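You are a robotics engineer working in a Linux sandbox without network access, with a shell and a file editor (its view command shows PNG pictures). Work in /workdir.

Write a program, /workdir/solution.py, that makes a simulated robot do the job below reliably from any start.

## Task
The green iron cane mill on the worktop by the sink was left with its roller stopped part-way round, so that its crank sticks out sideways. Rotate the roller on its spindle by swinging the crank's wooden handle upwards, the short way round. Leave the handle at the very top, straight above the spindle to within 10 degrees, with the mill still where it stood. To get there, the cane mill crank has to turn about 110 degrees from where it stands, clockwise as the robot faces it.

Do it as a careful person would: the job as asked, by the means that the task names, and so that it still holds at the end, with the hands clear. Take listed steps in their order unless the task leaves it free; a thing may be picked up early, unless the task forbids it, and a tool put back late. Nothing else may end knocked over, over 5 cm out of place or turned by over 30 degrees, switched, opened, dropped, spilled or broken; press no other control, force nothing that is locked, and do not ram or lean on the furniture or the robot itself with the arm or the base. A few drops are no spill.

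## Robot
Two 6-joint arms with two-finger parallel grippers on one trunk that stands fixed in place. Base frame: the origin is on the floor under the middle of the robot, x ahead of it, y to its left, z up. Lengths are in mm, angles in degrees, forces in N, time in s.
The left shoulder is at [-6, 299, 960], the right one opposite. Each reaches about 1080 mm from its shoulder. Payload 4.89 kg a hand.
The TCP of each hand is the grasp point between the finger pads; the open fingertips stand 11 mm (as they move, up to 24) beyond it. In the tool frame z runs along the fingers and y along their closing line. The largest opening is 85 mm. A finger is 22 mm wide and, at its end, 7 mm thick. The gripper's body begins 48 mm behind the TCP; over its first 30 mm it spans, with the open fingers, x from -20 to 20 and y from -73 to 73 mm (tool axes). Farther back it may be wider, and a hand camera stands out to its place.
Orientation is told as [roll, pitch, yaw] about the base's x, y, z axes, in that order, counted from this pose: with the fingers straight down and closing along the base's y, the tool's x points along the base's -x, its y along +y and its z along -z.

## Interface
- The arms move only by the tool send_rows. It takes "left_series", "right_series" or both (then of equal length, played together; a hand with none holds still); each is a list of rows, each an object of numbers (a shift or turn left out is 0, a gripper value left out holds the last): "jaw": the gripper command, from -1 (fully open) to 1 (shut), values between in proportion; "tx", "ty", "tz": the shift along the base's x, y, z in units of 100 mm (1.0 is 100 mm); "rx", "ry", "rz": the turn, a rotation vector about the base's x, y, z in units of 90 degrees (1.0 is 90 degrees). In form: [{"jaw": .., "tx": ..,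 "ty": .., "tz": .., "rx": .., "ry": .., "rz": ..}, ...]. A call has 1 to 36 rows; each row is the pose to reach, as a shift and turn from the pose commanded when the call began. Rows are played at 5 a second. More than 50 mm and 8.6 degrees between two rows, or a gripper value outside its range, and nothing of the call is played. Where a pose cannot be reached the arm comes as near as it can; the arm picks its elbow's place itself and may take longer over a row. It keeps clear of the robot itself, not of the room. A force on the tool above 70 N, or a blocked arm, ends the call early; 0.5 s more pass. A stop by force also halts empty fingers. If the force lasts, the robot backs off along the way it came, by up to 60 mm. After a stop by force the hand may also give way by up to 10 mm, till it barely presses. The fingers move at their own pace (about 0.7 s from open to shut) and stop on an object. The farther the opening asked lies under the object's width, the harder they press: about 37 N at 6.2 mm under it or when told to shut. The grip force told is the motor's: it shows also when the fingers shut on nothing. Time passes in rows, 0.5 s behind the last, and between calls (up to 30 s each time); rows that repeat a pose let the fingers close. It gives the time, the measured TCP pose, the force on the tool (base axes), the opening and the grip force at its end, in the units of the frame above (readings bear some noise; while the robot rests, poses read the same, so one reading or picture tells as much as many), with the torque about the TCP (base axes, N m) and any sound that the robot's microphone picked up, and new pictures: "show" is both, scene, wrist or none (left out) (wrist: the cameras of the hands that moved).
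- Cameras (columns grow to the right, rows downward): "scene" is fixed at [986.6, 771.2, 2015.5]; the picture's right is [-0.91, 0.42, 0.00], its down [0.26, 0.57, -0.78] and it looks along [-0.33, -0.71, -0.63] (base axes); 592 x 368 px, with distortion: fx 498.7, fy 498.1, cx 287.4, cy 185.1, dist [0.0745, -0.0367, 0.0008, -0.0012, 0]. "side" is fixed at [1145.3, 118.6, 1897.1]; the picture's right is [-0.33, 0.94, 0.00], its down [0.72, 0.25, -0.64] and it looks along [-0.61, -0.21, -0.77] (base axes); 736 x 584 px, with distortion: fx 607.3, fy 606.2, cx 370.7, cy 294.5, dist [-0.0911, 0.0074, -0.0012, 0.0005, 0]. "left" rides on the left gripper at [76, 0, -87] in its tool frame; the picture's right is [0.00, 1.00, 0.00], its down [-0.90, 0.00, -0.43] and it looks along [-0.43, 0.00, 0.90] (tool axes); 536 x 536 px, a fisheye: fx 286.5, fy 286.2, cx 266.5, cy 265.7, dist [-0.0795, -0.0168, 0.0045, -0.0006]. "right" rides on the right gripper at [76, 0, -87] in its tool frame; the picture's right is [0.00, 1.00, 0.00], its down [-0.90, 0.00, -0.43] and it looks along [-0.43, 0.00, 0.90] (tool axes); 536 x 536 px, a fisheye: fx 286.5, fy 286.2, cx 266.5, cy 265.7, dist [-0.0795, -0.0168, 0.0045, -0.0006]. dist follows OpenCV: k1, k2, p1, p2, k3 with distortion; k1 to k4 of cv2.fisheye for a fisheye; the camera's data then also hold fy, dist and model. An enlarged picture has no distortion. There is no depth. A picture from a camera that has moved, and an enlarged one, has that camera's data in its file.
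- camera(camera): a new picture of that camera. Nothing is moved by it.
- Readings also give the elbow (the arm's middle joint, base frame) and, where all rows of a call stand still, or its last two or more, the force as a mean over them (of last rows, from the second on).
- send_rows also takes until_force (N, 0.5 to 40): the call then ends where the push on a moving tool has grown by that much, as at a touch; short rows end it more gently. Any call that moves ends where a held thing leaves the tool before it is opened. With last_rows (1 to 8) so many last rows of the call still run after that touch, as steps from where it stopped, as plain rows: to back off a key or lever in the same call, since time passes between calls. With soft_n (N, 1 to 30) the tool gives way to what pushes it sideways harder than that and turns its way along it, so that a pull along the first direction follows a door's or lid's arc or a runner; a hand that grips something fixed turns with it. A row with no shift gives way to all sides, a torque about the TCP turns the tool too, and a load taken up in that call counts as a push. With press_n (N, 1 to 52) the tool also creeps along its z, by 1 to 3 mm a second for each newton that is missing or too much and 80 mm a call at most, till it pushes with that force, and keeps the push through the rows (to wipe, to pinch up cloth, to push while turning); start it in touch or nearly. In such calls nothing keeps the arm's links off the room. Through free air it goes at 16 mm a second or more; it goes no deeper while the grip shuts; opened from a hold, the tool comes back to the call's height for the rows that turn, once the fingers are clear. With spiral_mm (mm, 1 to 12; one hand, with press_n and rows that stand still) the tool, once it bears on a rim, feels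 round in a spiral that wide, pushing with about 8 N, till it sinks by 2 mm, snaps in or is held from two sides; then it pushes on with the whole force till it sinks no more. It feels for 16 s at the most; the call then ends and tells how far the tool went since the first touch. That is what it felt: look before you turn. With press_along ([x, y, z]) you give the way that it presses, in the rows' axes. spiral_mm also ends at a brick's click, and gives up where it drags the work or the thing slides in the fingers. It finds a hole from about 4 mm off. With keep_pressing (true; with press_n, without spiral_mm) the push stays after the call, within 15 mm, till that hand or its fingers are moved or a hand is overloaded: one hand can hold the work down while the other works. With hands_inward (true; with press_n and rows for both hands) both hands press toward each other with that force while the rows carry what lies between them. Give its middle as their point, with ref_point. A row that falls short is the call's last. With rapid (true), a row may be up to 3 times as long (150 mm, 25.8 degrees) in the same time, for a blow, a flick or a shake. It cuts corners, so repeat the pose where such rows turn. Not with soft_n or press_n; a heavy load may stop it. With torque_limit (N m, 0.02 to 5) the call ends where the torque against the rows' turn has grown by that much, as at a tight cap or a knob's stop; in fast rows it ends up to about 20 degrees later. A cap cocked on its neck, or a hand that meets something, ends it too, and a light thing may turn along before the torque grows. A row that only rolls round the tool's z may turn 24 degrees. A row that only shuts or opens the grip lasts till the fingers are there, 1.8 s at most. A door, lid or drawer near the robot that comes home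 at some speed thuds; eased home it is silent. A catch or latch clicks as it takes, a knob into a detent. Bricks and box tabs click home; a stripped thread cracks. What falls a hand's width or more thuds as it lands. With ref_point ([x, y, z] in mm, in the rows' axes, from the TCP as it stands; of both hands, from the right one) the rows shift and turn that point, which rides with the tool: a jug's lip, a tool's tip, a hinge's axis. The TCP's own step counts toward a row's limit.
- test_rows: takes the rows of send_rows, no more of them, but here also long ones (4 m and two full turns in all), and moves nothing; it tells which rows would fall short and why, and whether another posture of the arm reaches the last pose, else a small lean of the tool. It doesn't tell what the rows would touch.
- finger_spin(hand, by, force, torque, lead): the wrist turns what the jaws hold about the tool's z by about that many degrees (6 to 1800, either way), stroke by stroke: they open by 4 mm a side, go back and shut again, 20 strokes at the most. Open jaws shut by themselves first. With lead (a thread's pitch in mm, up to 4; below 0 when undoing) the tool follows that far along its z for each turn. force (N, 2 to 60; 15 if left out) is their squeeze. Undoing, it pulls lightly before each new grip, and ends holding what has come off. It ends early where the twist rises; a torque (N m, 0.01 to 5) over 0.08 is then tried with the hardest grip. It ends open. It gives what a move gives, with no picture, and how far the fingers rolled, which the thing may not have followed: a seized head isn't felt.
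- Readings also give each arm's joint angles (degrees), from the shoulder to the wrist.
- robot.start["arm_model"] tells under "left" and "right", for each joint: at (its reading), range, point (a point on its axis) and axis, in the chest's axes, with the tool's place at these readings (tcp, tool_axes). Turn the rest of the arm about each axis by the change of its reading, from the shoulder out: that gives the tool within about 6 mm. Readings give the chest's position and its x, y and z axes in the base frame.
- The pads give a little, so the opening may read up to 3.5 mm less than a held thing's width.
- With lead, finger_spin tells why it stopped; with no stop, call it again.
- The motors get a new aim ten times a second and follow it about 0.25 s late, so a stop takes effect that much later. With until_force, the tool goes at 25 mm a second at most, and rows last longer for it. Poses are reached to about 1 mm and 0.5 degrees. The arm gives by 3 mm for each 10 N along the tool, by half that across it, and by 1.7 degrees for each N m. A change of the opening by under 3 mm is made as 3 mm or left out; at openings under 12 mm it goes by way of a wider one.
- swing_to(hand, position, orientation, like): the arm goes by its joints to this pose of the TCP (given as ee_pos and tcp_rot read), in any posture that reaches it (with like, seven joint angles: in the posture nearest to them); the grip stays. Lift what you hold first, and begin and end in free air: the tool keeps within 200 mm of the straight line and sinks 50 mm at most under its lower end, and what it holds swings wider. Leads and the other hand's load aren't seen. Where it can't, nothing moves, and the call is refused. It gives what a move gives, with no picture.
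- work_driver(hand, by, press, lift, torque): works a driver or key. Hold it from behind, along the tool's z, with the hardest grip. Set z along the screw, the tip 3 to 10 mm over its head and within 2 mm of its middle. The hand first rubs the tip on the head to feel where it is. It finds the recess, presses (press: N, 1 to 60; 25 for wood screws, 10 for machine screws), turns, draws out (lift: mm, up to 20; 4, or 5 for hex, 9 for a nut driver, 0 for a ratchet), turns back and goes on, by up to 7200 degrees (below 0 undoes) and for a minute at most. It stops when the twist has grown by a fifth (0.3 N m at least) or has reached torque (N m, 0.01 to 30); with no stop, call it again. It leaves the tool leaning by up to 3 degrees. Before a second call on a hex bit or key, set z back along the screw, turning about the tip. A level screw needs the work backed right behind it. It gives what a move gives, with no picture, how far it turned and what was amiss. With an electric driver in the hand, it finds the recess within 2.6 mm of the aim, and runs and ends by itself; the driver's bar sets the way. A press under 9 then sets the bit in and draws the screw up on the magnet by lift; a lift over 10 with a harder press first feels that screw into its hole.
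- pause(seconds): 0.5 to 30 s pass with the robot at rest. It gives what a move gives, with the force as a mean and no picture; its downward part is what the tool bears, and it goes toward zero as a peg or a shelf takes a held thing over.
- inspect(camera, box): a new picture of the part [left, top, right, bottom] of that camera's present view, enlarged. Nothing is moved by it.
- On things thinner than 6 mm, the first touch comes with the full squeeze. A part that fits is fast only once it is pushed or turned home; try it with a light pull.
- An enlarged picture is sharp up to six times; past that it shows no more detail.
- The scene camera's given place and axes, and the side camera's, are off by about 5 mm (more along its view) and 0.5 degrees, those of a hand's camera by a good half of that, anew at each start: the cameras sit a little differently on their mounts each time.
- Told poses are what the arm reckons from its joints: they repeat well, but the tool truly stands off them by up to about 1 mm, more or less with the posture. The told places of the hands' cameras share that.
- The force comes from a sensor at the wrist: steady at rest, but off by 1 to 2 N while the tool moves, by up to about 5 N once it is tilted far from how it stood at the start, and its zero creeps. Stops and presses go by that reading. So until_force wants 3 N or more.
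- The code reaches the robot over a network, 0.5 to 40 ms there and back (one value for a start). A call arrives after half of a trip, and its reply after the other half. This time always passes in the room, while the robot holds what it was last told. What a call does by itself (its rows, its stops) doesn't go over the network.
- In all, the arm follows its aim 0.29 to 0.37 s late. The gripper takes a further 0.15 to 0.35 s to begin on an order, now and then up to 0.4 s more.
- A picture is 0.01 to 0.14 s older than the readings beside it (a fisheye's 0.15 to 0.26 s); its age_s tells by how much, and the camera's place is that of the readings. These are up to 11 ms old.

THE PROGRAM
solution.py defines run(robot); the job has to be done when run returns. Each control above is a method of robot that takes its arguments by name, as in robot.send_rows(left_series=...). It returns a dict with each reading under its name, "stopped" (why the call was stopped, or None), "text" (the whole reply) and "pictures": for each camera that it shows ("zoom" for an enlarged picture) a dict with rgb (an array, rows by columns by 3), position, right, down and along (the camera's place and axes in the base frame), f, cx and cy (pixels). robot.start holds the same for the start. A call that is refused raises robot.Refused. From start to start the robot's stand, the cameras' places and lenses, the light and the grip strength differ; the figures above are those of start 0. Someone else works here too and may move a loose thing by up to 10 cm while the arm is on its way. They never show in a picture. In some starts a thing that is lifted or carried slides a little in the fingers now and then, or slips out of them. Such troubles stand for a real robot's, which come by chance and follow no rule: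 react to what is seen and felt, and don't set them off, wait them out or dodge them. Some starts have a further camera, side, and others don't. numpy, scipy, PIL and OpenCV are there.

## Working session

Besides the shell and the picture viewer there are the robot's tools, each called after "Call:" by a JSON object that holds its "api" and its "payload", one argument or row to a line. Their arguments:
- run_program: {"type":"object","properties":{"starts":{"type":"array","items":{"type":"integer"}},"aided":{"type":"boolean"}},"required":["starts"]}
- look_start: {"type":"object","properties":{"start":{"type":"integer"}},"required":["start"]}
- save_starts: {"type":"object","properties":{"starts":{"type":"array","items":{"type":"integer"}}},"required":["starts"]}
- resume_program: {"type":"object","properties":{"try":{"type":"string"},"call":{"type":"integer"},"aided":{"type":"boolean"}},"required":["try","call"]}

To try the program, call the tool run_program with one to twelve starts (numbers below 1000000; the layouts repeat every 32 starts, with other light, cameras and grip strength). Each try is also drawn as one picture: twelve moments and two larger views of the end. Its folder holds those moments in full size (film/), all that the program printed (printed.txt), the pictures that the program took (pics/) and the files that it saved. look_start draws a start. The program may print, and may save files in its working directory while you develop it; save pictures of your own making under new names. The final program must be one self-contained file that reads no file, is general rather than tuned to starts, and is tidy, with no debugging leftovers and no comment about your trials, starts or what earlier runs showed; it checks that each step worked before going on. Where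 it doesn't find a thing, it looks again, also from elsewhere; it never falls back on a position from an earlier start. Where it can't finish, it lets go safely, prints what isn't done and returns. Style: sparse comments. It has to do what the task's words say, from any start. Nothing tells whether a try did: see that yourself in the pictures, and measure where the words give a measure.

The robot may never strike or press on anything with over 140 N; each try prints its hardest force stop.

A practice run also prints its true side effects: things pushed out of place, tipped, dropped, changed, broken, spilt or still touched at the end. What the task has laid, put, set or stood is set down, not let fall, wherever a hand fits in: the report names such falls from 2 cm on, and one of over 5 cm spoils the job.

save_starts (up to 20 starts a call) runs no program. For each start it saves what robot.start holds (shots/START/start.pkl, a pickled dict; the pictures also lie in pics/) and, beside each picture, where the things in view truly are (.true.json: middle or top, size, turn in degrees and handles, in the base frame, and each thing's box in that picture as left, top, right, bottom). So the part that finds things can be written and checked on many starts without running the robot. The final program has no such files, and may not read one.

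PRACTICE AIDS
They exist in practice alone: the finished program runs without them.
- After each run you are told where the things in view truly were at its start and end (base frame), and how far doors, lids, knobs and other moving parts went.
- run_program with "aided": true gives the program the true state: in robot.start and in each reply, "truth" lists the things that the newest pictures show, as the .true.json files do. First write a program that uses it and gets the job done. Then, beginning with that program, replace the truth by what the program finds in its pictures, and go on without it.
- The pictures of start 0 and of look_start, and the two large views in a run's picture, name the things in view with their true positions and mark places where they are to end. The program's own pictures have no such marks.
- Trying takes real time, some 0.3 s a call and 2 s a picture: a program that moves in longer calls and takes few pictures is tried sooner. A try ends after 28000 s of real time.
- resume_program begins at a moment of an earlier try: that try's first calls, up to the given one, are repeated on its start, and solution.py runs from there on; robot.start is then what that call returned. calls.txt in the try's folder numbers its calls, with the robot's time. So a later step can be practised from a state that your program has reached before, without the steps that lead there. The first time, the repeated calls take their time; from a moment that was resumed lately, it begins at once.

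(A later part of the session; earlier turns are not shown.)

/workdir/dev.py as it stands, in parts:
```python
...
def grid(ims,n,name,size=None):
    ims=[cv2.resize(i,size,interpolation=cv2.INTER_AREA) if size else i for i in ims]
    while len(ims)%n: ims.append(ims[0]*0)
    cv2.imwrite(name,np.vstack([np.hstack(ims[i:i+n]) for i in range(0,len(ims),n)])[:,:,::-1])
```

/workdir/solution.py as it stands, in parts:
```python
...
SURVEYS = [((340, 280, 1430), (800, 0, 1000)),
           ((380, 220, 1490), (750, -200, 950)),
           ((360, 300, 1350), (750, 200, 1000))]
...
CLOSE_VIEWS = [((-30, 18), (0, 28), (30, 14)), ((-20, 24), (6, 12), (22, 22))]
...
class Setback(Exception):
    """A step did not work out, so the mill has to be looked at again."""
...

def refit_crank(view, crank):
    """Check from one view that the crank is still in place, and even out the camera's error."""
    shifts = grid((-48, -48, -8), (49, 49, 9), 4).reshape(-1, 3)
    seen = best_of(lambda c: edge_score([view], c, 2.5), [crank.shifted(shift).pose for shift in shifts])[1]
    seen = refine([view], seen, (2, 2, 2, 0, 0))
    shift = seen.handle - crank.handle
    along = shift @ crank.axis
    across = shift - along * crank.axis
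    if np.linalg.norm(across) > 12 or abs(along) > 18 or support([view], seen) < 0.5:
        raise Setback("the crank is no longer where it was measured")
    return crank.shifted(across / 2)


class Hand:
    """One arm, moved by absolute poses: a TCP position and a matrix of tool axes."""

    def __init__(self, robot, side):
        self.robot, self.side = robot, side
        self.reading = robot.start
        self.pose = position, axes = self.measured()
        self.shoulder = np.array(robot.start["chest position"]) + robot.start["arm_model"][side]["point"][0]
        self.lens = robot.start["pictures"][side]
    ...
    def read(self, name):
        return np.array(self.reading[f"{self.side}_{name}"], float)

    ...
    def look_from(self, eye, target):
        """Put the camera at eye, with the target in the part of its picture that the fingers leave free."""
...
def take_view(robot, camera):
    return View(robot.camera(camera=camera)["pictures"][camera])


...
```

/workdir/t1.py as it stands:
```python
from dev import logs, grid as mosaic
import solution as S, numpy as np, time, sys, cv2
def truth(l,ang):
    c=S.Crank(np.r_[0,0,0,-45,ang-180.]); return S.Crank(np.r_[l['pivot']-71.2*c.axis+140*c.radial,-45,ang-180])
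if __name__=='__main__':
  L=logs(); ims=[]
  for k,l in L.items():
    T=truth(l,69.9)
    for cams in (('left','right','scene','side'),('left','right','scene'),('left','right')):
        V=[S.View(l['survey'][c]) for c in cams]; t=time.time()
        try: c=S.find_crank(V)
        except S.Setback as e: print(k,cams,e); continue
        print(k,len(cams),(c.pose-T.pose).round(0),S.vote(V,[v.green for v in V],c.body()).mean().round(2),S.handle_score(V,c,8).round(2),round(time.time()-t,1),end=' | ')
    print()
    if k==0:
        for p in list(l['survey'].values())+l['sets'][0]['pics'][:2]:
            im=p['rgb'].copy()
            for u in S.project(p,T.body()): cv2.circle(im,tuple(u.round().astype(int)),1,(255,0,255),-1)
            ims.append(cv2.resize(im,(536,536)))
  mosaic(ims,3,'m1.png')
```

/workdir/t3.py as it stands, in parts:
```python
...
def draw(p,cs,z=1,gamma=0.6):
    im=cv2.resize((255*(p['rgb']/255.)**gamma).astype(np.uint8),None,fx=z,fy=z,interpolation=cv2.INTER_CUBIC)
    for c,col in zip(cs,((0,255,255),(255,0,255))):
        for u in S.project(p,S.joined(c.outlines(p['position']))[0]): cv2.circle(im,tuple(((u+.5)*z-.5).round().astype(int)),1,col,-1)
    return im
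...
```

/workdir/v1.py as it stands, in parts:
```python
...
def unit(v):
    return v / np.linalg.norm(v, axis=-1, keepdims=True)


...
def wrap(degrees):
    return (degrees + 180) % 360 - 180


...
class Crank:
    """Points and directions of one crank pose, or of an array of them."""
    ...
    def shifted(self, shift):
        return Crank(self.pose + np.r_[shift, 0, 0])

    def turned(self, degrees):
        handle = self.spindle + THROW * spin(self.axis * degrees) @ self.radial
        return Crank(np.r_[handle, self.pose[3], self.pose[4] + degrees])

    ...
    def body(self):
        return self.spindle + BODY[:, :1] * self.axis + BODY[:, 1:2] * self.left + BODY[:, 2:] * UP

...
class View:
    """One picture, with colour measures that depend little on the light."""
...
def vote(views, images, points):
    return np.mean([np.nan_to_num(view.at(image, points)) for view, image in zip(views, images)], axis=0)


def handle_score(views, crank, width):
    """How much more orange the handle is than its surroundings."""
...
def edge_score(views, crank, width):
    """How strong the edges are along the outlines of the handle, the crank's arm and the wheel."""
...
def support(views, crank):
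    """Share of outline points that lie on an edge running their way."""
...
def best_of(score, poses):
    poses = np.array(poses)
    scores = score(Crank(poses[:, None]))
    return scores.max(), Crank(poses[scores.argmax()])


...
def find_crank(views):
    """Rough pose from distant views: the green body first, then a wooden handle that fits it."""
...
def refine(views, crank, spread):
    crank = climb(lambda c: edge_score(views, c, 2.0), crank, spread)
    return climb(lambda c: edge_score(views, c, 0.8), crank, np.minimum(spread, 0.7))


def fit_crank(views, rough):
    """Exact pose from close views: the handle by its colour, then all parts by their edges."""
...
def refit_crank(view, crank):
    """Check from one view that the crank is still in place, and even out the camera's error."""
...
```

```bash
cd /workdir && ls runs/007_start1103/pics/ runs/007_start2204/pics | grep png | tr '\n' ' '; echo; cat runs/006_start100/pics/005_left.json; echo; cat runs/006_start100/pics/008_zoom.json; echo; cat runs/006_start100/pics/003_scene.json
```

```text
000_left.png 000_right.png 000_scene.png 000_side.png 004_scene.png 005_right.png 006_left.png 007_side.png 009_zoom.png 012_zoom.png 014_zoom.png 018_left.png 037_zoom.png 039_zoom.png 042_zoom.png 000_left.png 000_right.png 000_scene.png 000_side.png 004_scene.png 005_right.png 006_left.png 007_side.png 009_zoom.png 012_zoom.png 014_zoom.png 018_left.png 037_zoom.png 039_zoom.png 042_zoom.png 
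{"position": [339.0, 279.7, 1430.4], "right": [0.5188, 0.8549, 0.0039], "down": [0.3516, -0.2175, 0.9106], "along": [0.7793, -0.4711, -0.4135], "f": 286.5, "cx": 266.5, "cy": 265.7, "fy": 286.2, "dist": [-0.0795, -0.0168, 0.0045, -0.0006], "model": "fisheye", "age_s": 0.186}
{"position": [566.6, 9.3, 1222.1], "right": [0.2111, 0.9774, -0.0035], "down": [0.1111, -0.0204, 0.9936], "along": [0.9711, -0.2103, -0.1129], "f": 480.2, "cx": 305.6, "cy": 407.6, "age_s": 0.188}
{"position": [1167.5, 373.7, 1796.4], "right": [-0.5997, 0.8002, 0.0], "down": [0.5083, 0.3809, -0.7724], "along": [-0.6181, -0.4632, -0.6352], "f": 436.3, "cx": 287.4, "cy": 185.1, "fy": 435.8, "dist": [0.0745, -0.0367, 0.0008, -0.0012, 0], "model": "radial", "age_s": 0.026}
```

```bash
cd /workdir && cat > margins.py <<'E'
import sys,glob,json,time,numpy as np
from PIL import Image
import v1 as S
def load(f):
    d=json.load(open(f[:-3]+'json')); d={k:(np.array(v) if isinstance(v,list) else v) for k,v in d.items()}
    d['rgb']=np.array(Image.open(f).convert('RGB')); return d
for d in sorted(sum([glob.glob(a) for a in sys.argv[1:]],[])):
    fs=sorted(glob.glob(d+'/pics/*.png'))
    fs=[f for f in fs if '/000_' not in f]
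    sv=[f for f in fs[:4] if 'zoom' not in f]; zs=[f for f in fs if 'zoom' in f]; last=[f for f in fs[len(sv):] if 'zoom' not in f]
    V=[S.View(load(f)) for f in sv]
    out=[]
    Z=[S.View(load(f)) for f in zs]
    r=S.find_crank(V); c=S.fit_crank(Z[:3],r)
    for sub in (V,V[:3],V[1:3]):
        try:
            r=S.find_crank(sub)
            greens=[S.cv2.GaussianBlur(v.green,(0,0),2) for v in sub]
            out.append('%4.0fmm y%4.0f a%4.0f g%.2f h%.2f'%(np.linalg.norm(r.handle-c.handle),r.pose[3]-c.pose[3],S.wrap(r.angle-c.angle),S.vote(sub,greens,r.body()).mean(),S.handle_score(sub,r,8)))
        except S.Setback as e: out.append('FAIL')
    L=S.View(load(last[0])); c2=S.refit_crank(L,c)
    e=S.fit_crank(Z[3:6],c2.turned(-c2.angle))
    print(d[5:], ' | '.join(out), '| sup %.2f %.2f %.2f'%(S.support(Z[:3],c),S.support([L],c2),S.support(Z[3:6],e)),'shift %.1f'%np.linalg.norm(c2.handle-c.handle),np.round(c.pose[3:],1),flush=True)
E
python margins.py 'runs/00[67]_*'
```

```text
006_start100    8mm y   4 a   8 g0.62 h0.71 |    7mm y   8 a  12 g0.59 h0.63 |    9mm y   5 a   8 g0.72 h0.63 | sup 0.73 0.22 0.69 shift 5.8 [ -45.6 -110.4]
006_start101    6mm y  -2 a   2 g0.69 h0.65 |    6mm y   2 a   6 g0.73 h0.66 |    2mm y   4 a   8 g0.79 h0.60 | sup 0.75 0.73 0.72 shift 2.8 [ -45.2 -110.5]
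006_start102    3mm y  -2 a   5 g0.77 h0.67 |    3mm y  -2 a   4 g0.79 h0.70 |    3mm y   4 a   8 g0.86 h0.63 | sup 0.74 0.67 0.71 shift 2.3 [ -44.3 -110. ]
007_start11012    8mm y  -2 a   1 g0.67 h0.69 |    7mm y   9 a  11 g0.76 h0.60 |    3mm y   4 a   7 g0.87 h0.58 | sup 0.74 0.78 0.70 shift 1.7 [ -44.6 -109.6]
007_start1103    6mm y   3 a   9 g0.71 h0.62 |    3mm y   9 a  13 g0.80 h0.63 |    5mm y   5 a  10 g0.84 h0.61 | sup 0.74 0.70 0.73 shift 2.7 [ -45.2 -110.5]
007_start12113    4mm y   1 a   6 g0.72 h0.78 |    4mm y   1 a   5 g0.70 h0.72 |    6mm y   5 a   9 g0.74 h0.64 | sup 0.72 0.79 0.71 shift 1.0 [ -45.5 -109.9]
007_start13214    7mm y   1 a   6 g0.74 h0.71 |    9mm y   1 a   5 g0.72 h0.64 |   13mm y   4 a  10 g0.86 h0.61 | sup 0.74 0.79 0.72 shift 1.5 [ -44.2 -109.8]
007_start2204    3mm y   1 a   7 g0.66 h0.70 |    4mm y  -1 a   5 g0.74 h0.69 |    9mm y   5 a   9 g0.91 h0.62 | sup 0.71 0.78 0.72 shift 0.6 [ -45.  -110.1]
007_start3305    5mm y   1 a   5 g0.69 h0.74 |    6mm y   8 a  11 g0.74 h0.66 |   15mm y   5 a   7 g0.83 h0.65 | sup 0.73 0.76 0.69 shift 0.6 [ -45.9 -110.1]
007_start4406    6mm y   1 a   8 g0.80 h0.71 |    7mm y   1 a   7 g0.79 h0.63 |    8mm y   5 a  10 g0.90 h0.60 | sup 0.75 0.67 0.73 shift 1.3 [ -44.  -109.8]
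007_start5507    4mm y   0 a   4 g0.63 h0.63 |   12mm y   7 a  10 g0.65 h0.66 |    5mm y   4 a   8 g0.81 h0.64 | sup 0.72 0.80 0.75 shift 0.5 [ -45.8 -111. ]
007_start6608    2mm y   2 a  10 g0.65 h0.74 |    4mm y   5 a  11 g0.70 h0.65 |    4mm y   5 a  10 g0.87 h0.63 | sup 0.72 0.62 0.70 shift 1.9 [ -44.6 -110.5]
007_start7709    4mm y   1 a   5 g0.68 h0.70 |    5mm y   2 a   6 g0.72 h0.66 |    2mm y   5 a  10 g0.87 h0.60 | sup 0.70 0.42 0.75 shift 2.8 [ -44.9 -110. ]
007_start8810    3mm y   0 a   4 g0.76 h0.74 |    2mm y  -0 a   4 g0.82 h0.72 |    2mm y   4 a   9 g0.93 h0.63 | sup 0.76 0.76 0.72 shift 0.3 [ -44.4 -110.3]
007_start9911    1mm y   2 a   8 g0.78 h0.67 |    7mm y   6 a  10 g0.80 h0.65 |    2mm y   4 a   9 g0.91 h0.64 | sup 0.73 0.73 0.72 shift 1.8 [ -43.8 -109.5]
```

```bash
cd /workdir && cat t5.py; cat dev.py; cat t3.py
```

```text
from dev import logs
from t1 import truth
import solution as S, numpy as np, time
np.set_printoptions(suppress=True,linewidth=200,precision=1)
L=logs(); rng=np.random.default_rng(1)
for k,l in L.items():
    s0,s=l['sets'][:2]; T=truth(l,69.9)
    c=S.fit_crank([S.View(p) for p in s0['pics']],T); V=S.View(s['pics'][0]); t=time.time()
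    c2=S.refit_crank(V,c); t=time.time()-t
    fr=np.c_[T.axis,T.radial,np.cross(T.axis,T.radial)]
    acc=[]
    for i in range(12):
        d=S.unit(rng.normal(0,1,3)*[1,1,0])*rng.uniform(20,100)
        try: S.refit_crank(V,c.shifted(d)); acc.append(d@fr)
        except S.Setback: pass
    print(k,(c.handle-T.handle)@fr,(c2.handle-T.handle)@fr,round(t,1),'wrongly accepted',acc)
import numpy as np, cv2, pickle, json
def project(c,P):
    P=np.asarray(P,float); d=P-c['position']
    x,y,z=d@c['right'],d@c['down'],d@c['along']
    k=c.get('dist'); fy=c.get('fy',c['f'])
    if c.get('model')=='fisheye':
        r=np.hypot(x,y)+1e-9; t=np.arctan2(r,z); s=t*(1+k[0]*t**2+k[1]*t**4+k[2]*t**6+k[3]*t**8)/r
        a,b=x*s,y*s
    else:
        a,b=x/z,y/z
        if k is not None:
            r=a*a+b*b; s=1+k[0]*r+k[1]*r*r+k[4]*r**3
            a,b=a*s+2*k[2]*a*b+k[3]*(r+2*a*a),b*s+k[2]*(r+2*b*b)+2*k[3]*a*b
    return np.stack([c['cx']+c['f']*a,c['cy']+fy*b],-1)
def load(i):
    s=pickle.load(open(f'shots/{i}/start.pkl','rb'))
    t=json.load(open(f'shots/{i}/pics/000_scene.true.json'))['things'][0]
    return s,t
import glob
def logs(pat='runs/005_start*'):
    out={}
    for d in sorted(glob.glob(pat),key=lambda s:int(s.split('start')[1])):
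        try: out[int(d.split('start')[1])]=pickle.load(open(d+'/log.pkl','rb'))
        except FileNotFoundError: pass
    return out
def grid(ims,n,name,size=None):
    ims=[cv2.resize(i,size,interpolation=cv2.INTER_AREA) if size else i for i in ims]
    while len(ims)%n: ims.append(ims[0]*0)
    cv2.imwrite(name,np.vstack([np.hstack(ims[i:i+n]) for i in range(0,len(ims),n)])[:,:,::-1])
from dev import logs, grid as mosaic
from t1 import truth
import solution as S, numpy as np, cv2
np.set_printoptions(suppress=True,linewidth=200,precision=2)
def draw(p,cs,z=1,gamma=0.6):
    im=cv2.resize((255*(p['rgb']/255.)**gamma).astype(np.uint8),None,fx=z,fy=z,interpolation=cv2.INTER_CUBIC)
    for c,col in zip(cs,((0,255,255),(255,0,255))):
        for u in S.project(p,S.joined(c.outlines(p['position']))[0]): cv2.circle(im,tuple(((u+.5)*z-.5).round().astype(int)),1,col,-1)
    return im
if __name__=='__main__':
  L=logs(); ims=[]
  for k in (2,18,0):
    l=L[k]; s=l['sets'][1]; T=truth(l,69.9); V=[S.View(p) for p in s['pics']]
    c=S.refine(V,T,(4,4,4,.3,.3)); print(c.pose-T.pose)
    ims.append(draw(s['pics'][0],[T,c],2)[20:556,266:802])
  for k,i in ((18,0),(5,0)):
    l=L[k]; s=l['sets'][i]; T=truth(l,s['angle']); V=[S.View(p) for p in s['pics']]
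    c=S.climb(lambda c: S.handle_score(V, c, 6), T, (15, 15, 15, 8, 0)); print(c.pose-T.pose)
    c=S.climb(lambda c: S.handle_score(V, c, 2), c, (3, 3, 3, 3, 0)); print(c.pose-T.pose)
    c=S.scan(lambda c: S.edge_score(V, c, 2.0), c.handle, c.pose[3]+np.arange(-6,7,2), np.arange(-180, 180, 1.5))[1]; print(c.pose-T.pose)
    c=S.refine(V,c,(2,2,2,1.5,1)); print(c.pose-T.pose,S.support(V,c))
    ims+=[draw(p,[T,c]) for p in s['pics']]
  mosaic(ims,3,'m1.png')
```

```bash
cd /workdir && sed -n 1,15p t1.py; cat > lastlook.py <<'E'
import sys,glob,json,pickle,os,numpy as np
from PIL import Image
import v1 as S
def load(f):
    d=json.load(open(f[:-3]+'json')); d={k:(np.array(v) if isinstance(v,list) else v) for k,v in d.items()}
    d['rgb']=np.array(Image.open(f).convert('RGB')); return d
def cases(pat):
    out={}
    if os.path.exists('cases.pkl'): out=pickle.load(open('cases.pkl','rb'))
    for d in sorted(glob.glob(pat)):
        if d in out: continue
        fs=[f for f in sorted(glob.glob(d+'/pics/*.png')) if '/000_' not in f]
        sv=[f for f in fs[:4] if 'zoom' not in f]; zs=[f for f in fs if 'zoom' in f]; last=[f for f in fs[len(sv):] if 'zoom' not in f]
        r=S.find_crank([S.View(load(f)) for f in sv]); c=S.fit_crank([S.View(load(f)) for f in zs[:3]],r)
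        out[d]=(c.pose,last[0],zs)
    pickle.dump(out,open('cases.pkl','wb'))
    return out
if __name__=='__main__':
    print(len(cases('runs/00[67]_*')))
E
python lastlook.py
```

```text
from dev import logs, grid as mosaic
import solution as S, numpy as np, time, sys, cv2
def truth(l,ang):
    c=S.Crank(np.r_[0,0,0,-45,ang-180.]); return S.Crank(np.r_[l['pivot']-71.2*c.axis+140*c.radial,-45,ang-180])
if __name__=='__main__':
  L=logs(); ims=[]
  for k,l in L.items():
    T=truth(l,69.9)
    for cams in (('left','right','scene','side'),('left','right','scene'),('left','right')):
        V=[S.View(l['survey'][c]) for c in cams]; t=time.time()
        try: c=S.find_crank(V)
        except S.Setback as e: print(k,cams,e); continue
        print(k,len(cams),(c.pose-T.pose).round(0),S.vote(V,[v.green for v in V],c.body()).mean().round(2),S.handle_score(V,c,8).round(2),round(time.time()-t,1),end=' | ')
    print()
    if k==0:
15
```

```bash
cd /workdir && cat > t6.py <<'E'
from lastlook import *
from t3 import draw
from dev import grid as mosaic
np.set_printoptions(suppress=True,linewidth=200,precision=1)
C=cases('runs/00[67]_*')
piv=np.array([(846,-170,1135),(882,-135,1135),(846,-100,1135)],float)
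def truth(c):
    best=None
    for p in piv:
        t=S.Crank(np.r_[0,0,0,-45,-110.1]); t=S.Crank(np.r_[p-71.2*t.axis+140*t.radial,-45,-110.1])
        if best is None or np.linalg.norm(t.handle-c.handle)<np.linalg.norm(best.handle-c.handle): best=t
    return best
if __name__=='__main__':
  ims=[]
  for d,(pose,last,zs) in C.items():
    c=S.Crank(pose); T=truth(c); fr=np.c_[T.axis,T.radial,np.cross(T.axis,T.radial)]
    view=S.View(load(last))
    shifts = S.grid((-48, -48, -8), (49, 49, 9), 4).reshape(-1, 3)
    s0 = S.best_of(lambda c: S.edge_score([view], c, 2.5), [c.shifted(shift).pose for shift in shifts])[1]
    seen = S.refine([view], s0, (2, 2, 2, 0, 0))
    near = S.refine([view], c, (2, 2, 2, 0, 0))
    print(d[5:],'close',(c.handle-T.handle)@fr,'coarse',(s0.handle-T.handle)@fr,'seen',(seen.handle-T.handle)@fr,'%.2f %.3f'%(S.support([view],seen),S.edge_score([view],seen,.8)),'near',(near.handle-T.handle)@fr,'%.2f %.3f'%(S.support([view],near),S.edge_score([view],near,.8)))
    if d.endswith(('t100','7709')): ims.append(draw(load(last),[c,seen],2)[20:656,266:802])
  mosaic(ims,2,'m1.png')
E
python t6.py
```

```text
006_start100 close [-2.9 -3.5 -6.9] coarse [-22.7   1.8   3.5] seen [-20.7   1.7   3.6] 0.55 0.392 near [-8.2 -0.5 -6.1] 0.40 0.326
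006_start101 close [ 0.1 -3.6  1.4] coarse [-2.7 -0.9  2.3] seen [-4.   2.   1.1] 0.75 0.488 near [-3.9  2.   1.1] 0.75 0.487
006_start102 close [-0.2  2.9 -2.4] coarse [ 2.6 -1.2  0.3] seen [ 1.2 -0.6  0.5] 0.77 0.491 near [ 1.2 -0.6  0.6] 0.77 0.491
007_start11012 close [-1.6 -0.4  1. ] coarse [ 1.2  3.6 -1.8] seen [ 1.4  2.4 -1. ] 0.79 0.526 near [ 1.3  2.4 -1. ] 0.79 0.526
007_start1103 close [-1.2 -3.4 -2.1] coarse [-1.2 -4.8  1.6] seen [2.  0.6 1.5] 0.79 0.538 near [ 1.2 -0.2  1.9] 0.80 0.538
007_start12113 close [-0.3 -3.2  1.9] coarse [-0.3 -3.2  1.9] seen [ 0.  -1.2  2.1] 0.82 0.497 near [ 0.  -1.2  2.1] 0.82 0.497
007_start13214 close [-1.8  0.1  1. ] coarse [-4.7 -2.6  0. ] seen [1.9 3.1 0.5] 0.81 0.528 near [1.9 3.1 0.5] 0.81 0.528
007_start2204 close [-1.5  0.3  1.4] coarse [-4.3 -2.4  0.4] seen [-0.1  1.3  0.9] 0.77 0.526 near [-0.9  0.7  0.6] 0.79 0.515
007_start3305 close [-2.6  1.6  1.3] coarse [ 0.3 -1.1  0.3] seen [2.  0.7 0.4] 0.83 0.503 near [-1.7 -1.1  0.4] 0.80 0.501
007_start4406 close [-1.6  1.5  2.6] coarse [-7.3 -3.8  0.7] seen [0.3 0.8 0.2] 0.80 0.508 near [0.3 0.8 0.2] 0.80 0.508
007_start5507 close [ 1.9 -1.1  0.9] coarse [4.7 1.6 1.9] seen [1.8 0.  1.2] 0.79 0.477 near [1.9 0.  1.2] 0.79 0.477
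007_start6608 close [-0.3 -0.2  2.3] coarse [ 2.5  3.8 -0.5] seen [ 0.1  2.  -0.9] 0.80 0.541 near [ 0.1  2.  -0.9] 0.80 0.541
007_start7709 close [ 0.5 -2.4 -1.4] coarse [-2.3 -1.2  3.4] seen [-0.4  0.9  3.1] 0.77 0.507 near [-0.4  0.9  3.1] 0.76 0.508
007_start8810 close [-1.7  0.5 -0.7] coarse [ 4.   0.5 -0.7] seen [ 1.9  1.  -0.3] 0.82 0.524 near [ 1.9  1.  -0.3] 0.81 0.524
007_start9911 close [-2.9 -1.4  2.2] coarse [-2.9 -1.4  2.2] seen [0.8 2.3 1.7] 0.83 0.499 near [0.8 2.3 1.7] 0.83 0.499
```

View /workdir/m1.png

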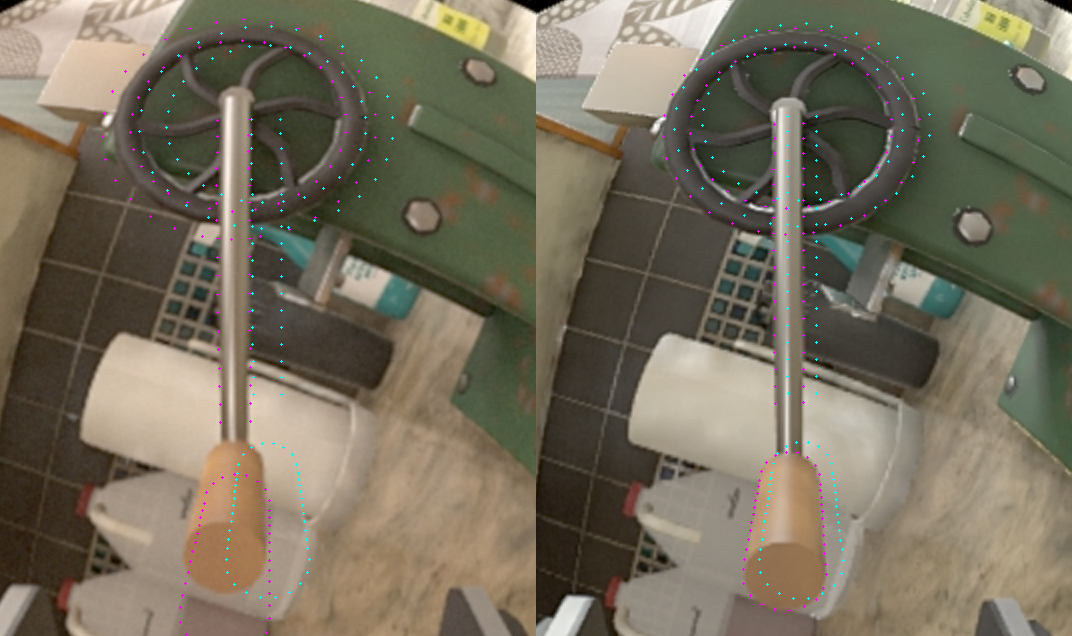

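```bash
cd /workdir && cat > t7.py <<'E'
from t6 import *
import time
def A(view,c):
    shifts = S.grid((-48, -48, -16), (49, 49, 17), 4).reshape(-1, 3)
    s0 = S.best_of(lambda c: S.edge_score([view], c, 2.5), [c.shifted(shift).pose for shift in shifts])[1]
    return S.refine([view], s0, (2, 2, 2, 0, 0))
def B(view,c):
    shifts = S.grid((-48, -48, -16), (49, 49, 17), 4).reshape(-1, 3)
    s0 = S.best_of(lambda c: S.edge_score([view], c, 2.5)+0.3*S.handle_score([view],c,3), [c.shifted(shift).pose for shift in shifts])[1]
    return S.refine([view], s0, (2, 2, 2, 0, 0))
rng=np.random.default_rng(0)
for name,F in (('A',A),('B',B)):
  bad=0;wrong=0;n=0;t=time.time(); sups=[]; wsup=[]
  for d,(pose,last,zs) in C.items():
    c=S.Crank(pose); T=truth(c); fr=np.c_[T.axis,T.radial,np.cross(T.axis,T.radial)]
    view=S.View(load(last)); ref=F(view,c); errs=[]
    for i in range(5):
        o=S.unit(rng.normal(0,1,3))*rng.uniform(0,14)
        s=F(view,S.Crank(ref.pose+np.r_[o,rng.normal(0,.5,2)])); errs.append(np.linalg.norm(s.handle-ref.handle)); sups.append(S.support([view],s)); n+=1
    for i in range(5):
        o=S.unit(rng.normal(0,1,3)*[1,1,0])*rng.uniform(30,100); c2=c.shifted(o)
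        s=F(view,c2); sh=s.handle-c2.handle; al=sh@c.axis; ac=np.linalg.norm(sh-al*c.axis)
        if ac<18 and abs(al)<18: wsup.append(round(S.support([view],s),2))
    print(name,d[5:],(ref.handle-T.handle)@fr,np.array(errs),flush=True)
  print(name,'min sup',min(sups),'wrong near sup',wsup,(time.time()-t)/n/2.2)
E
python t7.py
```

```text
A 006_start100 [-6.3 -7.1  4.2] [0.9 0.8 0.8 1.  5.8]
A 006_start101 [-4.   2.   1.1] [ 6.5  9.3  2.4  1.  10.1]
A 006_start102 [ 1.2 -0.6  0.5] [2.  3.7 6.5 1.1 0.8]
A 007_start11012 [ 1.4  2.4 -1. ] [1.4 2.2 1.2 1.2 2.3]
A 007_start1103 [2.  0.6 1.5] [2.  2.7 1.  1.1 0.6]
A 007_start12113 [ 0.  -1.2  2.1] [0.9 4.3 0.7 2.  3.6]
A 007_start13214 [1.9 3.1 0.5] [0.7 2.4 1.1 0.6 0.6]
A 007_start2204 [-0.1  1.3  0.9] [2.5 1.9 0.7 1.1 0.5]
A 007_start3305 [2.  0.7 0.4] [ 4.6  5.7  3.8  3.7 10.4]
A 007_start4406 [0.3 0.8 0.2] [1.2 1.3 2.2 1.9 2.2]
A 007_start5507 [1.8 0.  1.2] [ 6.2  7.   1.8 11.7  1.4]
A 007_start6608 [ 0.1  2.  -0.9] [0.4 0.2 2.5 1.4 1.5]
A 007_start7709 [-0.4  0.9  3.1] [3.  1.  0.2 2.5 5. ]
A 007_start8810 [ 1.9  1.  -0.3] [3.  0.3 2.3 2.4 1.8]
A 007_start9911 [0.8 2.3 1.7] [3.6 1.4 2.4 1.2 2.3]
A min sup 0.6342592592592593 wrong near sup [] 0.3702400583209413
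B 006_start100 [-6.3 -7.1  4.2] [0.8 1.8 1.6 5.4 1.3]
B 006_start101 [-4.   2.   1.1] [ 0.2  0.8  8.9 10.   2. ]
B 006_start102 [ 1.2 -0.6  0.5] [3.  1.1 2.8 3.3 0.5]
B 007_start11012 [ 1.4  2.4 -1. ] [1.  2.7 1.8 0.6 2.8]
B 007_start1103 [ 1.2 -0.2  1.9] [6.8 0.7 4.7 0.9 1.6]
B 007_start12113 [-0.  -1.2  2.1] [0.6 0.7 0.1 2.7 0.4]
B 007_start13214 [1.9 3.1 0.5] [2.7 1.2 4.1 1.9 0.1]
B 007_start2204 [-0.1  1.3  0.9] [4.3 3.4 3.7 1.3 1.7]
B 007_start3305 [2.  0.7 0.4] [0.5 0.7 4.4 0.4 0.7]
B 007_start4406 [0.3 0.8 0.2] [0.4 0.9 1.4 0.4 0.9]
B 007_start5507 [1.8 0.  1.2] [2.8 0.9 1.8 1.7 2.6]
B 007_start6608 [ 0.1  2.  -0.9] [2.7 0.2 0.1 0.1 2.1]
B 007_start7709 [-0.4  0.9  3.1] [0.3 2.2 0.9 0.6 1.4]
B 007_start8810 [ 1.9  1.  -0.3] [2.3 1.4 0.8 0.7 0.6]
B 007_start9911 [0.6 2.3 1.7] [1.3 0.2 5.5 2.5 2.8]
B min sup 0.6083333333333333 wrong near sup [] 0.3968506003871108
```

```bash
cd /workdir && python - <<'E'
s=open('solution.py').read()
old=s[s.index('def refit_crank'):s.index('class Hand:')]
new='''def refit_crank(view, crank):
    """Check from one view that the crank is still in place, and even out the camera's error."""
    shifts = grid((-48, -48, -16), (49, 49, 17), 4).reshape(-1, 3)
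    seen = best_of(lambda c: edge_score([view], c, 2.5), [crank.shifted(shift).pose for shift in shifts])[1]
    seen = refine([view], seen, (2, 2, 2, 0, 0))
    shift, sight = seen.handle - crank.handle, unit(crank.handle - view.eye)
    along = shift @ sight
    across = shift - along * sight
    if np.linalg.norm(across) > 18 or abs(along) > 20 or support([view], seen) < 0.5:
        raise Setback("the crank is no longer where it was measured")
    return crank.shifted(across / 2)


'''
open('v2.py','w').write(s.replace(old,new))
E
cat > inject.py <<'E'


_survey, _measure, _swing, _check, _run = survey, measure, swing, check_grip, run
ST = {}


def survey(robot, hands, eye, target):
    for hand in hands:
        hand.look_from(np.multiply(eye, (1, 1 if hand.side == "left" else -1, 1)), target)
    c = find_crank([take_view(robot, cam) for cam in robot.start["pictures"] if cam != "side"])
    print("survey", eye[0], c.pose.round(0))
    return c


def measure(hand, rough, directions):
    ST["m"] += 1
    c = _measure(hand, rough, directions)
    print("measure", hand.side, directions[0][0], c.pose.round(0))
    if ST["m"] == 1:
        a = ST["rng"].uniform(0, 6.28)
        d = ST["rng"].uniform(30, 100) * np.array([np.cos(a), np.sin(a), 0])
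        print("inject shift", (d @ np.c_[c.axis, c.left]).round(0))
        return c.shifted(d)
    if abs(c.angle) < 5 and not ST["end"]:
        ST["end"] = True
        raise Setback("injected at the end")
    return c


def check_grip(hand):
    ST["g"] += 1
    if ST["g"] == ST["drop"]:
        raise Setback("injected mid swing")
    _check(hand)


def run(robot):
    rng = np.random.default_rng(int(abs(robot.start["left_ee_pos"][0]) * 10))
    ST.update(m=0, g=0, end=False, rng=rng, drop=rng.integers(2, 9))
    k = rng.integers(3)
    SURVEYS[:] = SURVEYS[k:] + SURVEYS[:k]
    if rng.integers(2):
        CLOSE_VIEWS.reverse()
    _run(robot)
E
cat v2.py inject.py > solution.py
```

```text
(no output)
```

Call:
{"api": "run_program", "payload": {
  "starts": [0,1,2,3,5,7],
  "aided": true
}}

```text
start 0: the program ran to its end; ended at 163 s after 99 calls; force stops 0; side effects: none; picture: runs/008_start0/film.png
truly, at the start (base frame, mm): cane mill crank middle [891.0, -195.0, 1130.0], turned to 69.9 degrees (shut 0.0, open 360.0)
truly, at the end (base frame, mm): cane mill crank middle [881.0, -205.0, 1150.0], turned to 178.8 degrees (shut 0.0, open 360.0); back roller of the cane mill middle [864.0, -267.0, 1135.0], turned to 178.8 degrees (shut 0.0, open 360.0)
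truly, parts that move: cane mill crank turns from 0 (shut) to 360 (open) degrees: 69.9 at the start, 69.9 to 178.8 on the way, 178.8 at the end; back roller of the cane mill turns from 0 (shut) to 360 (open) degrees: 69.9 at the start, 69.9 to 178.8 on the way, 178.8 at the end; cutlery cupboard left drawer slides from 0 (shut) to 420 (open) mm: 0 at the start, 0 to 0 on the way, 0 at the end; cutlery cupboard right drawer slides from 0 (shut) to 420 (open) mm: 0 at the start, 0 to 0 on the way, 0 at the end
survey 340 [ 903.  -29. 1081.  -44. -105.]
measure left -30 [ 892.  -25. 1088.  -45. -110.]
inject shift [-71.   3.]
Setback: the crank is no longer where it was measured.
survey 380 [ 903.  -30. 1077.  -45. -106.]
measure left -20 [ 892.  -25. 1088.  -45. -110.]
Setback: injected mid swing.
survey 360 [ 908.  -24. 1150.  -45.  -77.]
measure left -30 [ 896.  -19. 1153.  -45.  -83.]
measure left -30 [ 8.000e+02 -1.170e+02  1.276e+03 -4.500e+01 -1.000e+00]
Setback: injected at the end.
survey 340 [ 926.  -92. 1241.  -59.  -35.]
Setback: the crank was not made out from close by.
survey 380 [ 923. -110. 1221.  -60.  -31.]
Setback: the crank was not made out from close by.
survey 360 [ 804. -122. 1267.  -44.   -2.]
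measure left -20 [ 8.000e+02 -1.160e+02  1.277e+03 -4.500e+01 -1.000e+00]
Done: the handle stands 0.8 degrees from the top.

start 1: the program ran to its end; ended at 137 s after 77 calls; force stops 0; side effects: none; picture: runs/008_start1/film.png
truly, at the start (base frame, mm): cane mill crank middle [926.0, -160.0, 1130.0], turned to 69.9 degrees (shut 0.0, open 360.0)
truly, at the end (base frame, mm): cane mill crank middle [916.0, -170.0, 1150.0], turned to 181.1 degrees (shut 0.0, open 360.0); back roller of the cane mill middle [900.0, -232.0, 1135.0], turned to 181.1 degrees (shut 0.0, open 360.0)
truly, parts that move: cane mill crank turns from 0 (shut) to 360 (open) degrees: 69.9 at the start, 69.6 to 181.1 on the way, 181.1 at the end; back roller of the cane mill turns from 0 (shut) to 360 (open) degrees: 69.9 at the start, 69.6 to 181.1 on the way, 181.1 at the end; cutlery cupboard left drawer slides from 0 (shut) to 420 (open) mm: 0 at the start, 0 to 0 on the way, 0 at the end; cutlery cupboard right drawer slides from 0 (shut) to 420 (open) mm: 0 at the start, 0 to 0 on the way, 0 at the end
survey 360 [ 920.    8. 1087.  -46. -107.]
measure left -20 [ 922.    9. 1083.  -45. -110.]
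inject shift [-60.  18.]
Setback: the crank is no longer where it was measured.
survey 340 [ 920.    9. 1086.  -46. -107.]
measure left -30 [ 921.    9. 1083.  -45. -110.]
Setback: injected mid swing.
survey 380 [ 926.   15. 1152.  -35.  -67.]
measure left -20 [ 928.   13. 1148.  -45.  -83.]
measure left -20 [ 8.260e+02 -8.600e+01  1.271e+03 -4.500e+01  1.000e+00]
Setback: injected at the end.
survey 360 [ 831.  -83. 1294.  -37.  -10.]
measure left -30 [ 8.270e+02 -8.700e+01  1.271e+03 -4.500e+01  1.000e+00]
Done: the handle stands 1.3 degrees from the top.

start 2: the program ran to its end; ended at 169 s after 99 calls; force stops 0; side effects: none; picture: runs/008_start2/film.png
truly, at the start (base frame, mm): cane mill crank middle [891.0, -124.0, 1130.0], turned to 69.9 degrees (shut 0.0, open 360.0)
truly, at the end (base frame, mm): cane mill crank middle [881.0, -134.0, 1150.0], turned to 179.9 degrees (shut 0.0, open 360.0); lid middle [886.0, -730.0, 1164.0], turned -135.0 degrees; lid middle [938.0, -639.0, 982.0], turned -135.0 degrees; dish liquid bottle middle [886.0, -730.0, 1044.0], turned -135.0 degrees; dish paste tub middle [938.0, -639.0, 952.0], turned -135.0 degrees; sink caddy middle [1042.0, -516.0, 998.0], turned -135.0 degrees; scouring sponge middle [1058.0, -490.0, 991.0]; drip tray middle [1041.0, -515.0, 927.0], turned -135.0 degrees; model house middle [868.0, -880.0, 1119.0], turned -127.0 degrees; back roller of the cane mill middle [864.0, -197.0, 1135.0], turned to 179.9 degrees (shut 0.0, open 360.0); spray bottle middle [1174.0, -403.0, 1054.0], turned -135.0 degrees; spray bottle trigger middle [1199.0, -378.0, 1143.0], turned to -0.0 degrees (shut 0.0, open 20.0); cane mill middle [870.0, -191.0, 1090.0], turned 135.0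 degrees
truly, parts that move: cane mill crank turns from 0 (shut) to 360 (open) degrees: 69.9 at the start, 69.3 to 179.9 on the way, 179.9 at the end; back roller of the cane mill turns from 0 (shut) to 360 (open) degrees: 69.9 at the start, 69.3 to 179.9 on the way, 179.9 at the end; cutlery cupboard left drawer slides from 0 (shut) to 420 (open) mm: 0 at the start, 0 to 0 on the way, 0 at the end; cutlery cupboard right drawer slides from 0 (shut) to 420 (open) mm: 0 at the start, 0 to 0 on the way, 0 at the end; spray bottle trigger turns from 0 (shut) to 20 (open) degrees: -0 at the start, -0 to -0 on the way, -0 at the end
survey 360 [ 890.   45. 1082.  -44. -106.]
measure left -30 [ 889.   44. 1085.  -45. -111.]
inject shift [-47.  10.]
Setback: the crank is no longer where it was measured.
survey 340 [ 889.   46. 1080.  -44. -105.]
measure left -20 [ 889.   44. 1085.  -45. -111.]
Setback: injected mid swing.
survey 380 [ 895.   52. 1142.  -45.  -80.]
measure left -30 [ 894.   50. 1151.  -45.  -83.]
measure left -30 [ 795.  -48. 1274.  -45.   -0.]
Setback: injected at the end.
survey 360 [ 789. -210. 1025.  -45.   98.]
Setback: the crank was not made out from close by.
survey 340 [1061. -484. 1030.   45.   58.]
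Setback: the crank was not made out from close by.
survey 380 [1060. -490. 1022.   60.   61.]
Setback: the crank was not made out from close by.
Not done: the handle was not seen standing at the top.

start 3: the program ran to its end; ended at 139 s after 78 calls; force stops 0; side effects: none; picture: runs/008_start3/film.png
truly, at the start (base frame, mm): cane mill crank middle [891.0, -195.0, 1130.0], turned to 69.9 degrees (shut 0.0, open 360.0)
truly, at the end (base frame, mm): cane mill crank middle [881.0, -205.0, 1150.0], turned to 180.0 degrees (shut 0.0, open 360.0); back roller of the cane mill middle [864.0, -267.0, 1135.0], turned to 180.0 degrees (shut 0.0, open 360.0)
truly, parts that move: cane mill crank turns from 0 (shut) to 360 (open) degrees: 69.9 at the start, 68.8 to 180 on the way, 180 at the end; back roller of the cane mill turns from 0 (shut) to 360 (open) degrees: 69.9 at the start, 68.8 to 180 on the way, 180 at the end; cutlery cupboard right drawer slides from 0 (shut) to 420 (open) mm: 0 at the start, 0 to 0 on the way, 0 at the end; cutlery cupboard left drawer slides from 0 (shut) to 420 (open) mm: 0 at the start, 0 to 0 on the way, 0 at the end
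survey 360 [ 884.  -28. 1087.  -45. -104.]
measure left -20 [ 889.  -25. 1082.  -46. -111.]
inject shift [  8. -80.]
Setback: the crank is no longer where it was measured.
survey 340 [ 885.  -29. 1087.  -45. -105.]
measure left -30 [ 889.  -25. 1082.  -45. -111.]
Setback: injected mid swing.
survey 380 [ 885.  -29. 1180.  -46.  -66.]
measure left -20 [ 890.  -26. 1179.  -45.  -70.]
measure left -20 [ 797. -119. 1270.  -45.   -0.]
Setback: injected at the end.
survey 360 [ 788. -122. 1264.  -45.    3.]
measure left -30 [ 797. -119. 1271.  -45.   -0.]
Done: the handle stands 0.5 degrees from the top.

start 5: the program ran to its end; ended at 159 s after 99 calls; force stops 0; side effects: none; picture: runs/008_start5/film.png
truly, at the start (base frame, mm): cane mill crank middle [891.0, -124.0, 1130.0], turned to 69.9 degrees (shut 0.0, open 360.0)
truly, at the end (base frame, mm): cane mill crank middle [881.0, -134.0, 1150.0], turned to 179.3 degrees (shut 0.0, open 360.0); back roller of the cane mill middle [864.0, -197.0, 1135.0], turned to 179.3 degrees (shut 0.0, open 360.0); cane mill middle [870.0, -191.0, 1090.0], turned 135.0 degrees
truly, parts that move: cane mill crank turns from 0 (shut) to 360 (open) degrees: 69.9 at the start, 69.1 to 179.3 on the way, 179.3 at the end; back roller of the cane mill turns from 0 (shut) to 360 (open) degrees: 69.9 at the start, 69.1 to 179.3 on the way, 179.3 at the end; cutlery cupboard left drawer slides from 0 (shut) to 420 (open) mm: 0 at the start, 0 to 0 on the way, 0 at the end; cutlery cupboard right drawer slides from 0 (shut) to 420 (open) mm: 0 at the start, 0 to 0 on the way, 0 at the end
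survey 360 [ 887.   47. 1092.  -40. -102.]
measure left -20 [ 890.   45. 1085.  -45. -110.]
inject shift [37.  0.]
Setback: the crank is no longer where it was measured.
survey 340 [ 888.   47. 1091.  -40. -100.]
measure left -30 [ 889.   45. 1085.  -45. -110.]
Setback: injected mid swing.
survey 380 [ 892.   52. 1120.  -39.  -83.]
measure left -20 [ 895.   50. 1115.  -45.  -98.]
measure left -20 [ 7.980e+02 -4.600e+01  1.273e+03 -4.500e+01 -1.000e+00]
Setback: injected at the end.
survey 360 [ 848. -287. 1116.   -2.   51.]
Setback: the crank was not made out from close by.
survey 340 [ 749. -156. 1087.  -47.   92.]
Setback: the crank was not made out from close by.
survey 380 [ 750. -147. 1103.  -51.   77.]
Setback: the crank was not made out from close by.
Not done: the handle was not seen standing at the top.

start 7: the program ran to its end; ended at 153 s after 88 calls; force stops 0; side effects: none; picture: runs/008_start7/film.png
truly, at the start (base frame, mm): cane mill crank middle [926.0, -160.0, 1130.0], turned to 69.9 degrees (shut 0.0, open 360.0)
truly, at the end (base frame, mm): cane mill crank middle [916.0, -169.0, 1150.0], turned to 180.3 degrees (shut 0.0, open 360.0); back roller of the cane mill middle [900.0, -232.0, 1135.0], turned to 180.3 degrees (shut 0.0, open 360.0)
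truly, parts that move: cane mill crank turns from 0 (shut) to 360 (open) degrees: 69.9 at the start, 69.9 to 180.3 on the way, 180.3 at the end; back roller of the cane mill turns from 0 (shut) to 360 (open) degrees: 69.9 at the start, 69.9 to 180.3 on the way, 180.3 at the end; cutlery cupboard right drawer slides from 0 (shut) to 420 (open) mm: 0 at the start, 0 to 0 on the way, 0 at the end; cutlery cupboard left drawer slides from 0 (shut) to 420 (open) mm: 0 at the start, 0 to 0 on the way, 0 at the end
survey 380 [ 916.   11. 1086.  -45. -108.]
measure left -30 [ 923.    5. 1090.  -44. -110.]
inject shift [  5. -51.]
Setback: the crank is no longer where it was measured.
survey 360 [ 918.   13. 1086.  -45. -107.]
measure left -20 [ 924.    4. 1089.  -45. -110.]
Setback: injected mid swing.
survey 340 [ 921.   18. 1152.  -45.  -81.]
measure left -30 [ 928.   11. 1155.  -45.  -82.]
measure left -30 [ 830.  -86. 1277.  -45.    0.]
Setback: injected at the end.
survey 380 [ 903. -317.  993.  -33.   65.]
Setback: the crank was not made out from close by.
survey 360 [ 820.  -83. 1265.  -46.    4.]
measure left -30 [ 830.  -86. 1277.  -45.   -0.]
Done: the handle stands 0.0 degrees from the top.
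```

```bash
cd /workdir && cat > surveys.py <<'E'
import glob,re,numpy as np,json,pickle
from lastlook import load
import v2 as S
piv=np.array([(846,-170,1135),(882,-135,1135),(846,-100,1135)],float)
def truth(p,ang):
    t=S.Crank(np.r_[0,0,0,-45,ang]); return S.Crank(np.r_[p-71.2*t.axis+140*t.radial,-45,ang])
def sets(d):
    fs=[f for f in sorted(glob.glob(d+'/pics/*.png')) if '/000_' not in f]
    out=[]
    for i,f in enumerate(fs):
        if f.endswith('scene.png'): out.append([g for g in fs[i:i+4] if 'zoom' not in g and not (g.endswith('scene.png') and g!=f)][:4])
    return out
if __name__=='__main__':
    from dev import grid as mosaic
    import cv2
    ims=[]
    for d in ('runs/008_start2','runs/008_start5'):
        for s in sets(d)[3:5]:
            print(s)
            for f in s[:3]:
                im=np.zeros((536,592,3),np.uint8); a=load(f)['rgb']; im[:a.shape[0],:a.shape[1]]=a; ims.append(im)
    mosaic(ims,3,'m1.png',(533,482))
E
python surveys.py
```

```text
['runs/008_start2/pics/087_scene.png', 'runs/008_start2/pics/088_right.png', 'runs/008_start2/pics/089_left.png']
['runs/008_start2/pics/099_scene.png', 'runs/008_start2/pics/100_right.png', 'runs/008_start2/pics/101_left.png']
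['runs/008_start5/pics/087_scene.png', 'runs/008_start5/pics/088_right.png', 'runs/008_start5/pics/089_left.png']
['runs/008_start5/pics/099_scene.png', 'runs/008_start5/pics/100_right.png', 'runs/008_start5/pics/101_left.png']
```

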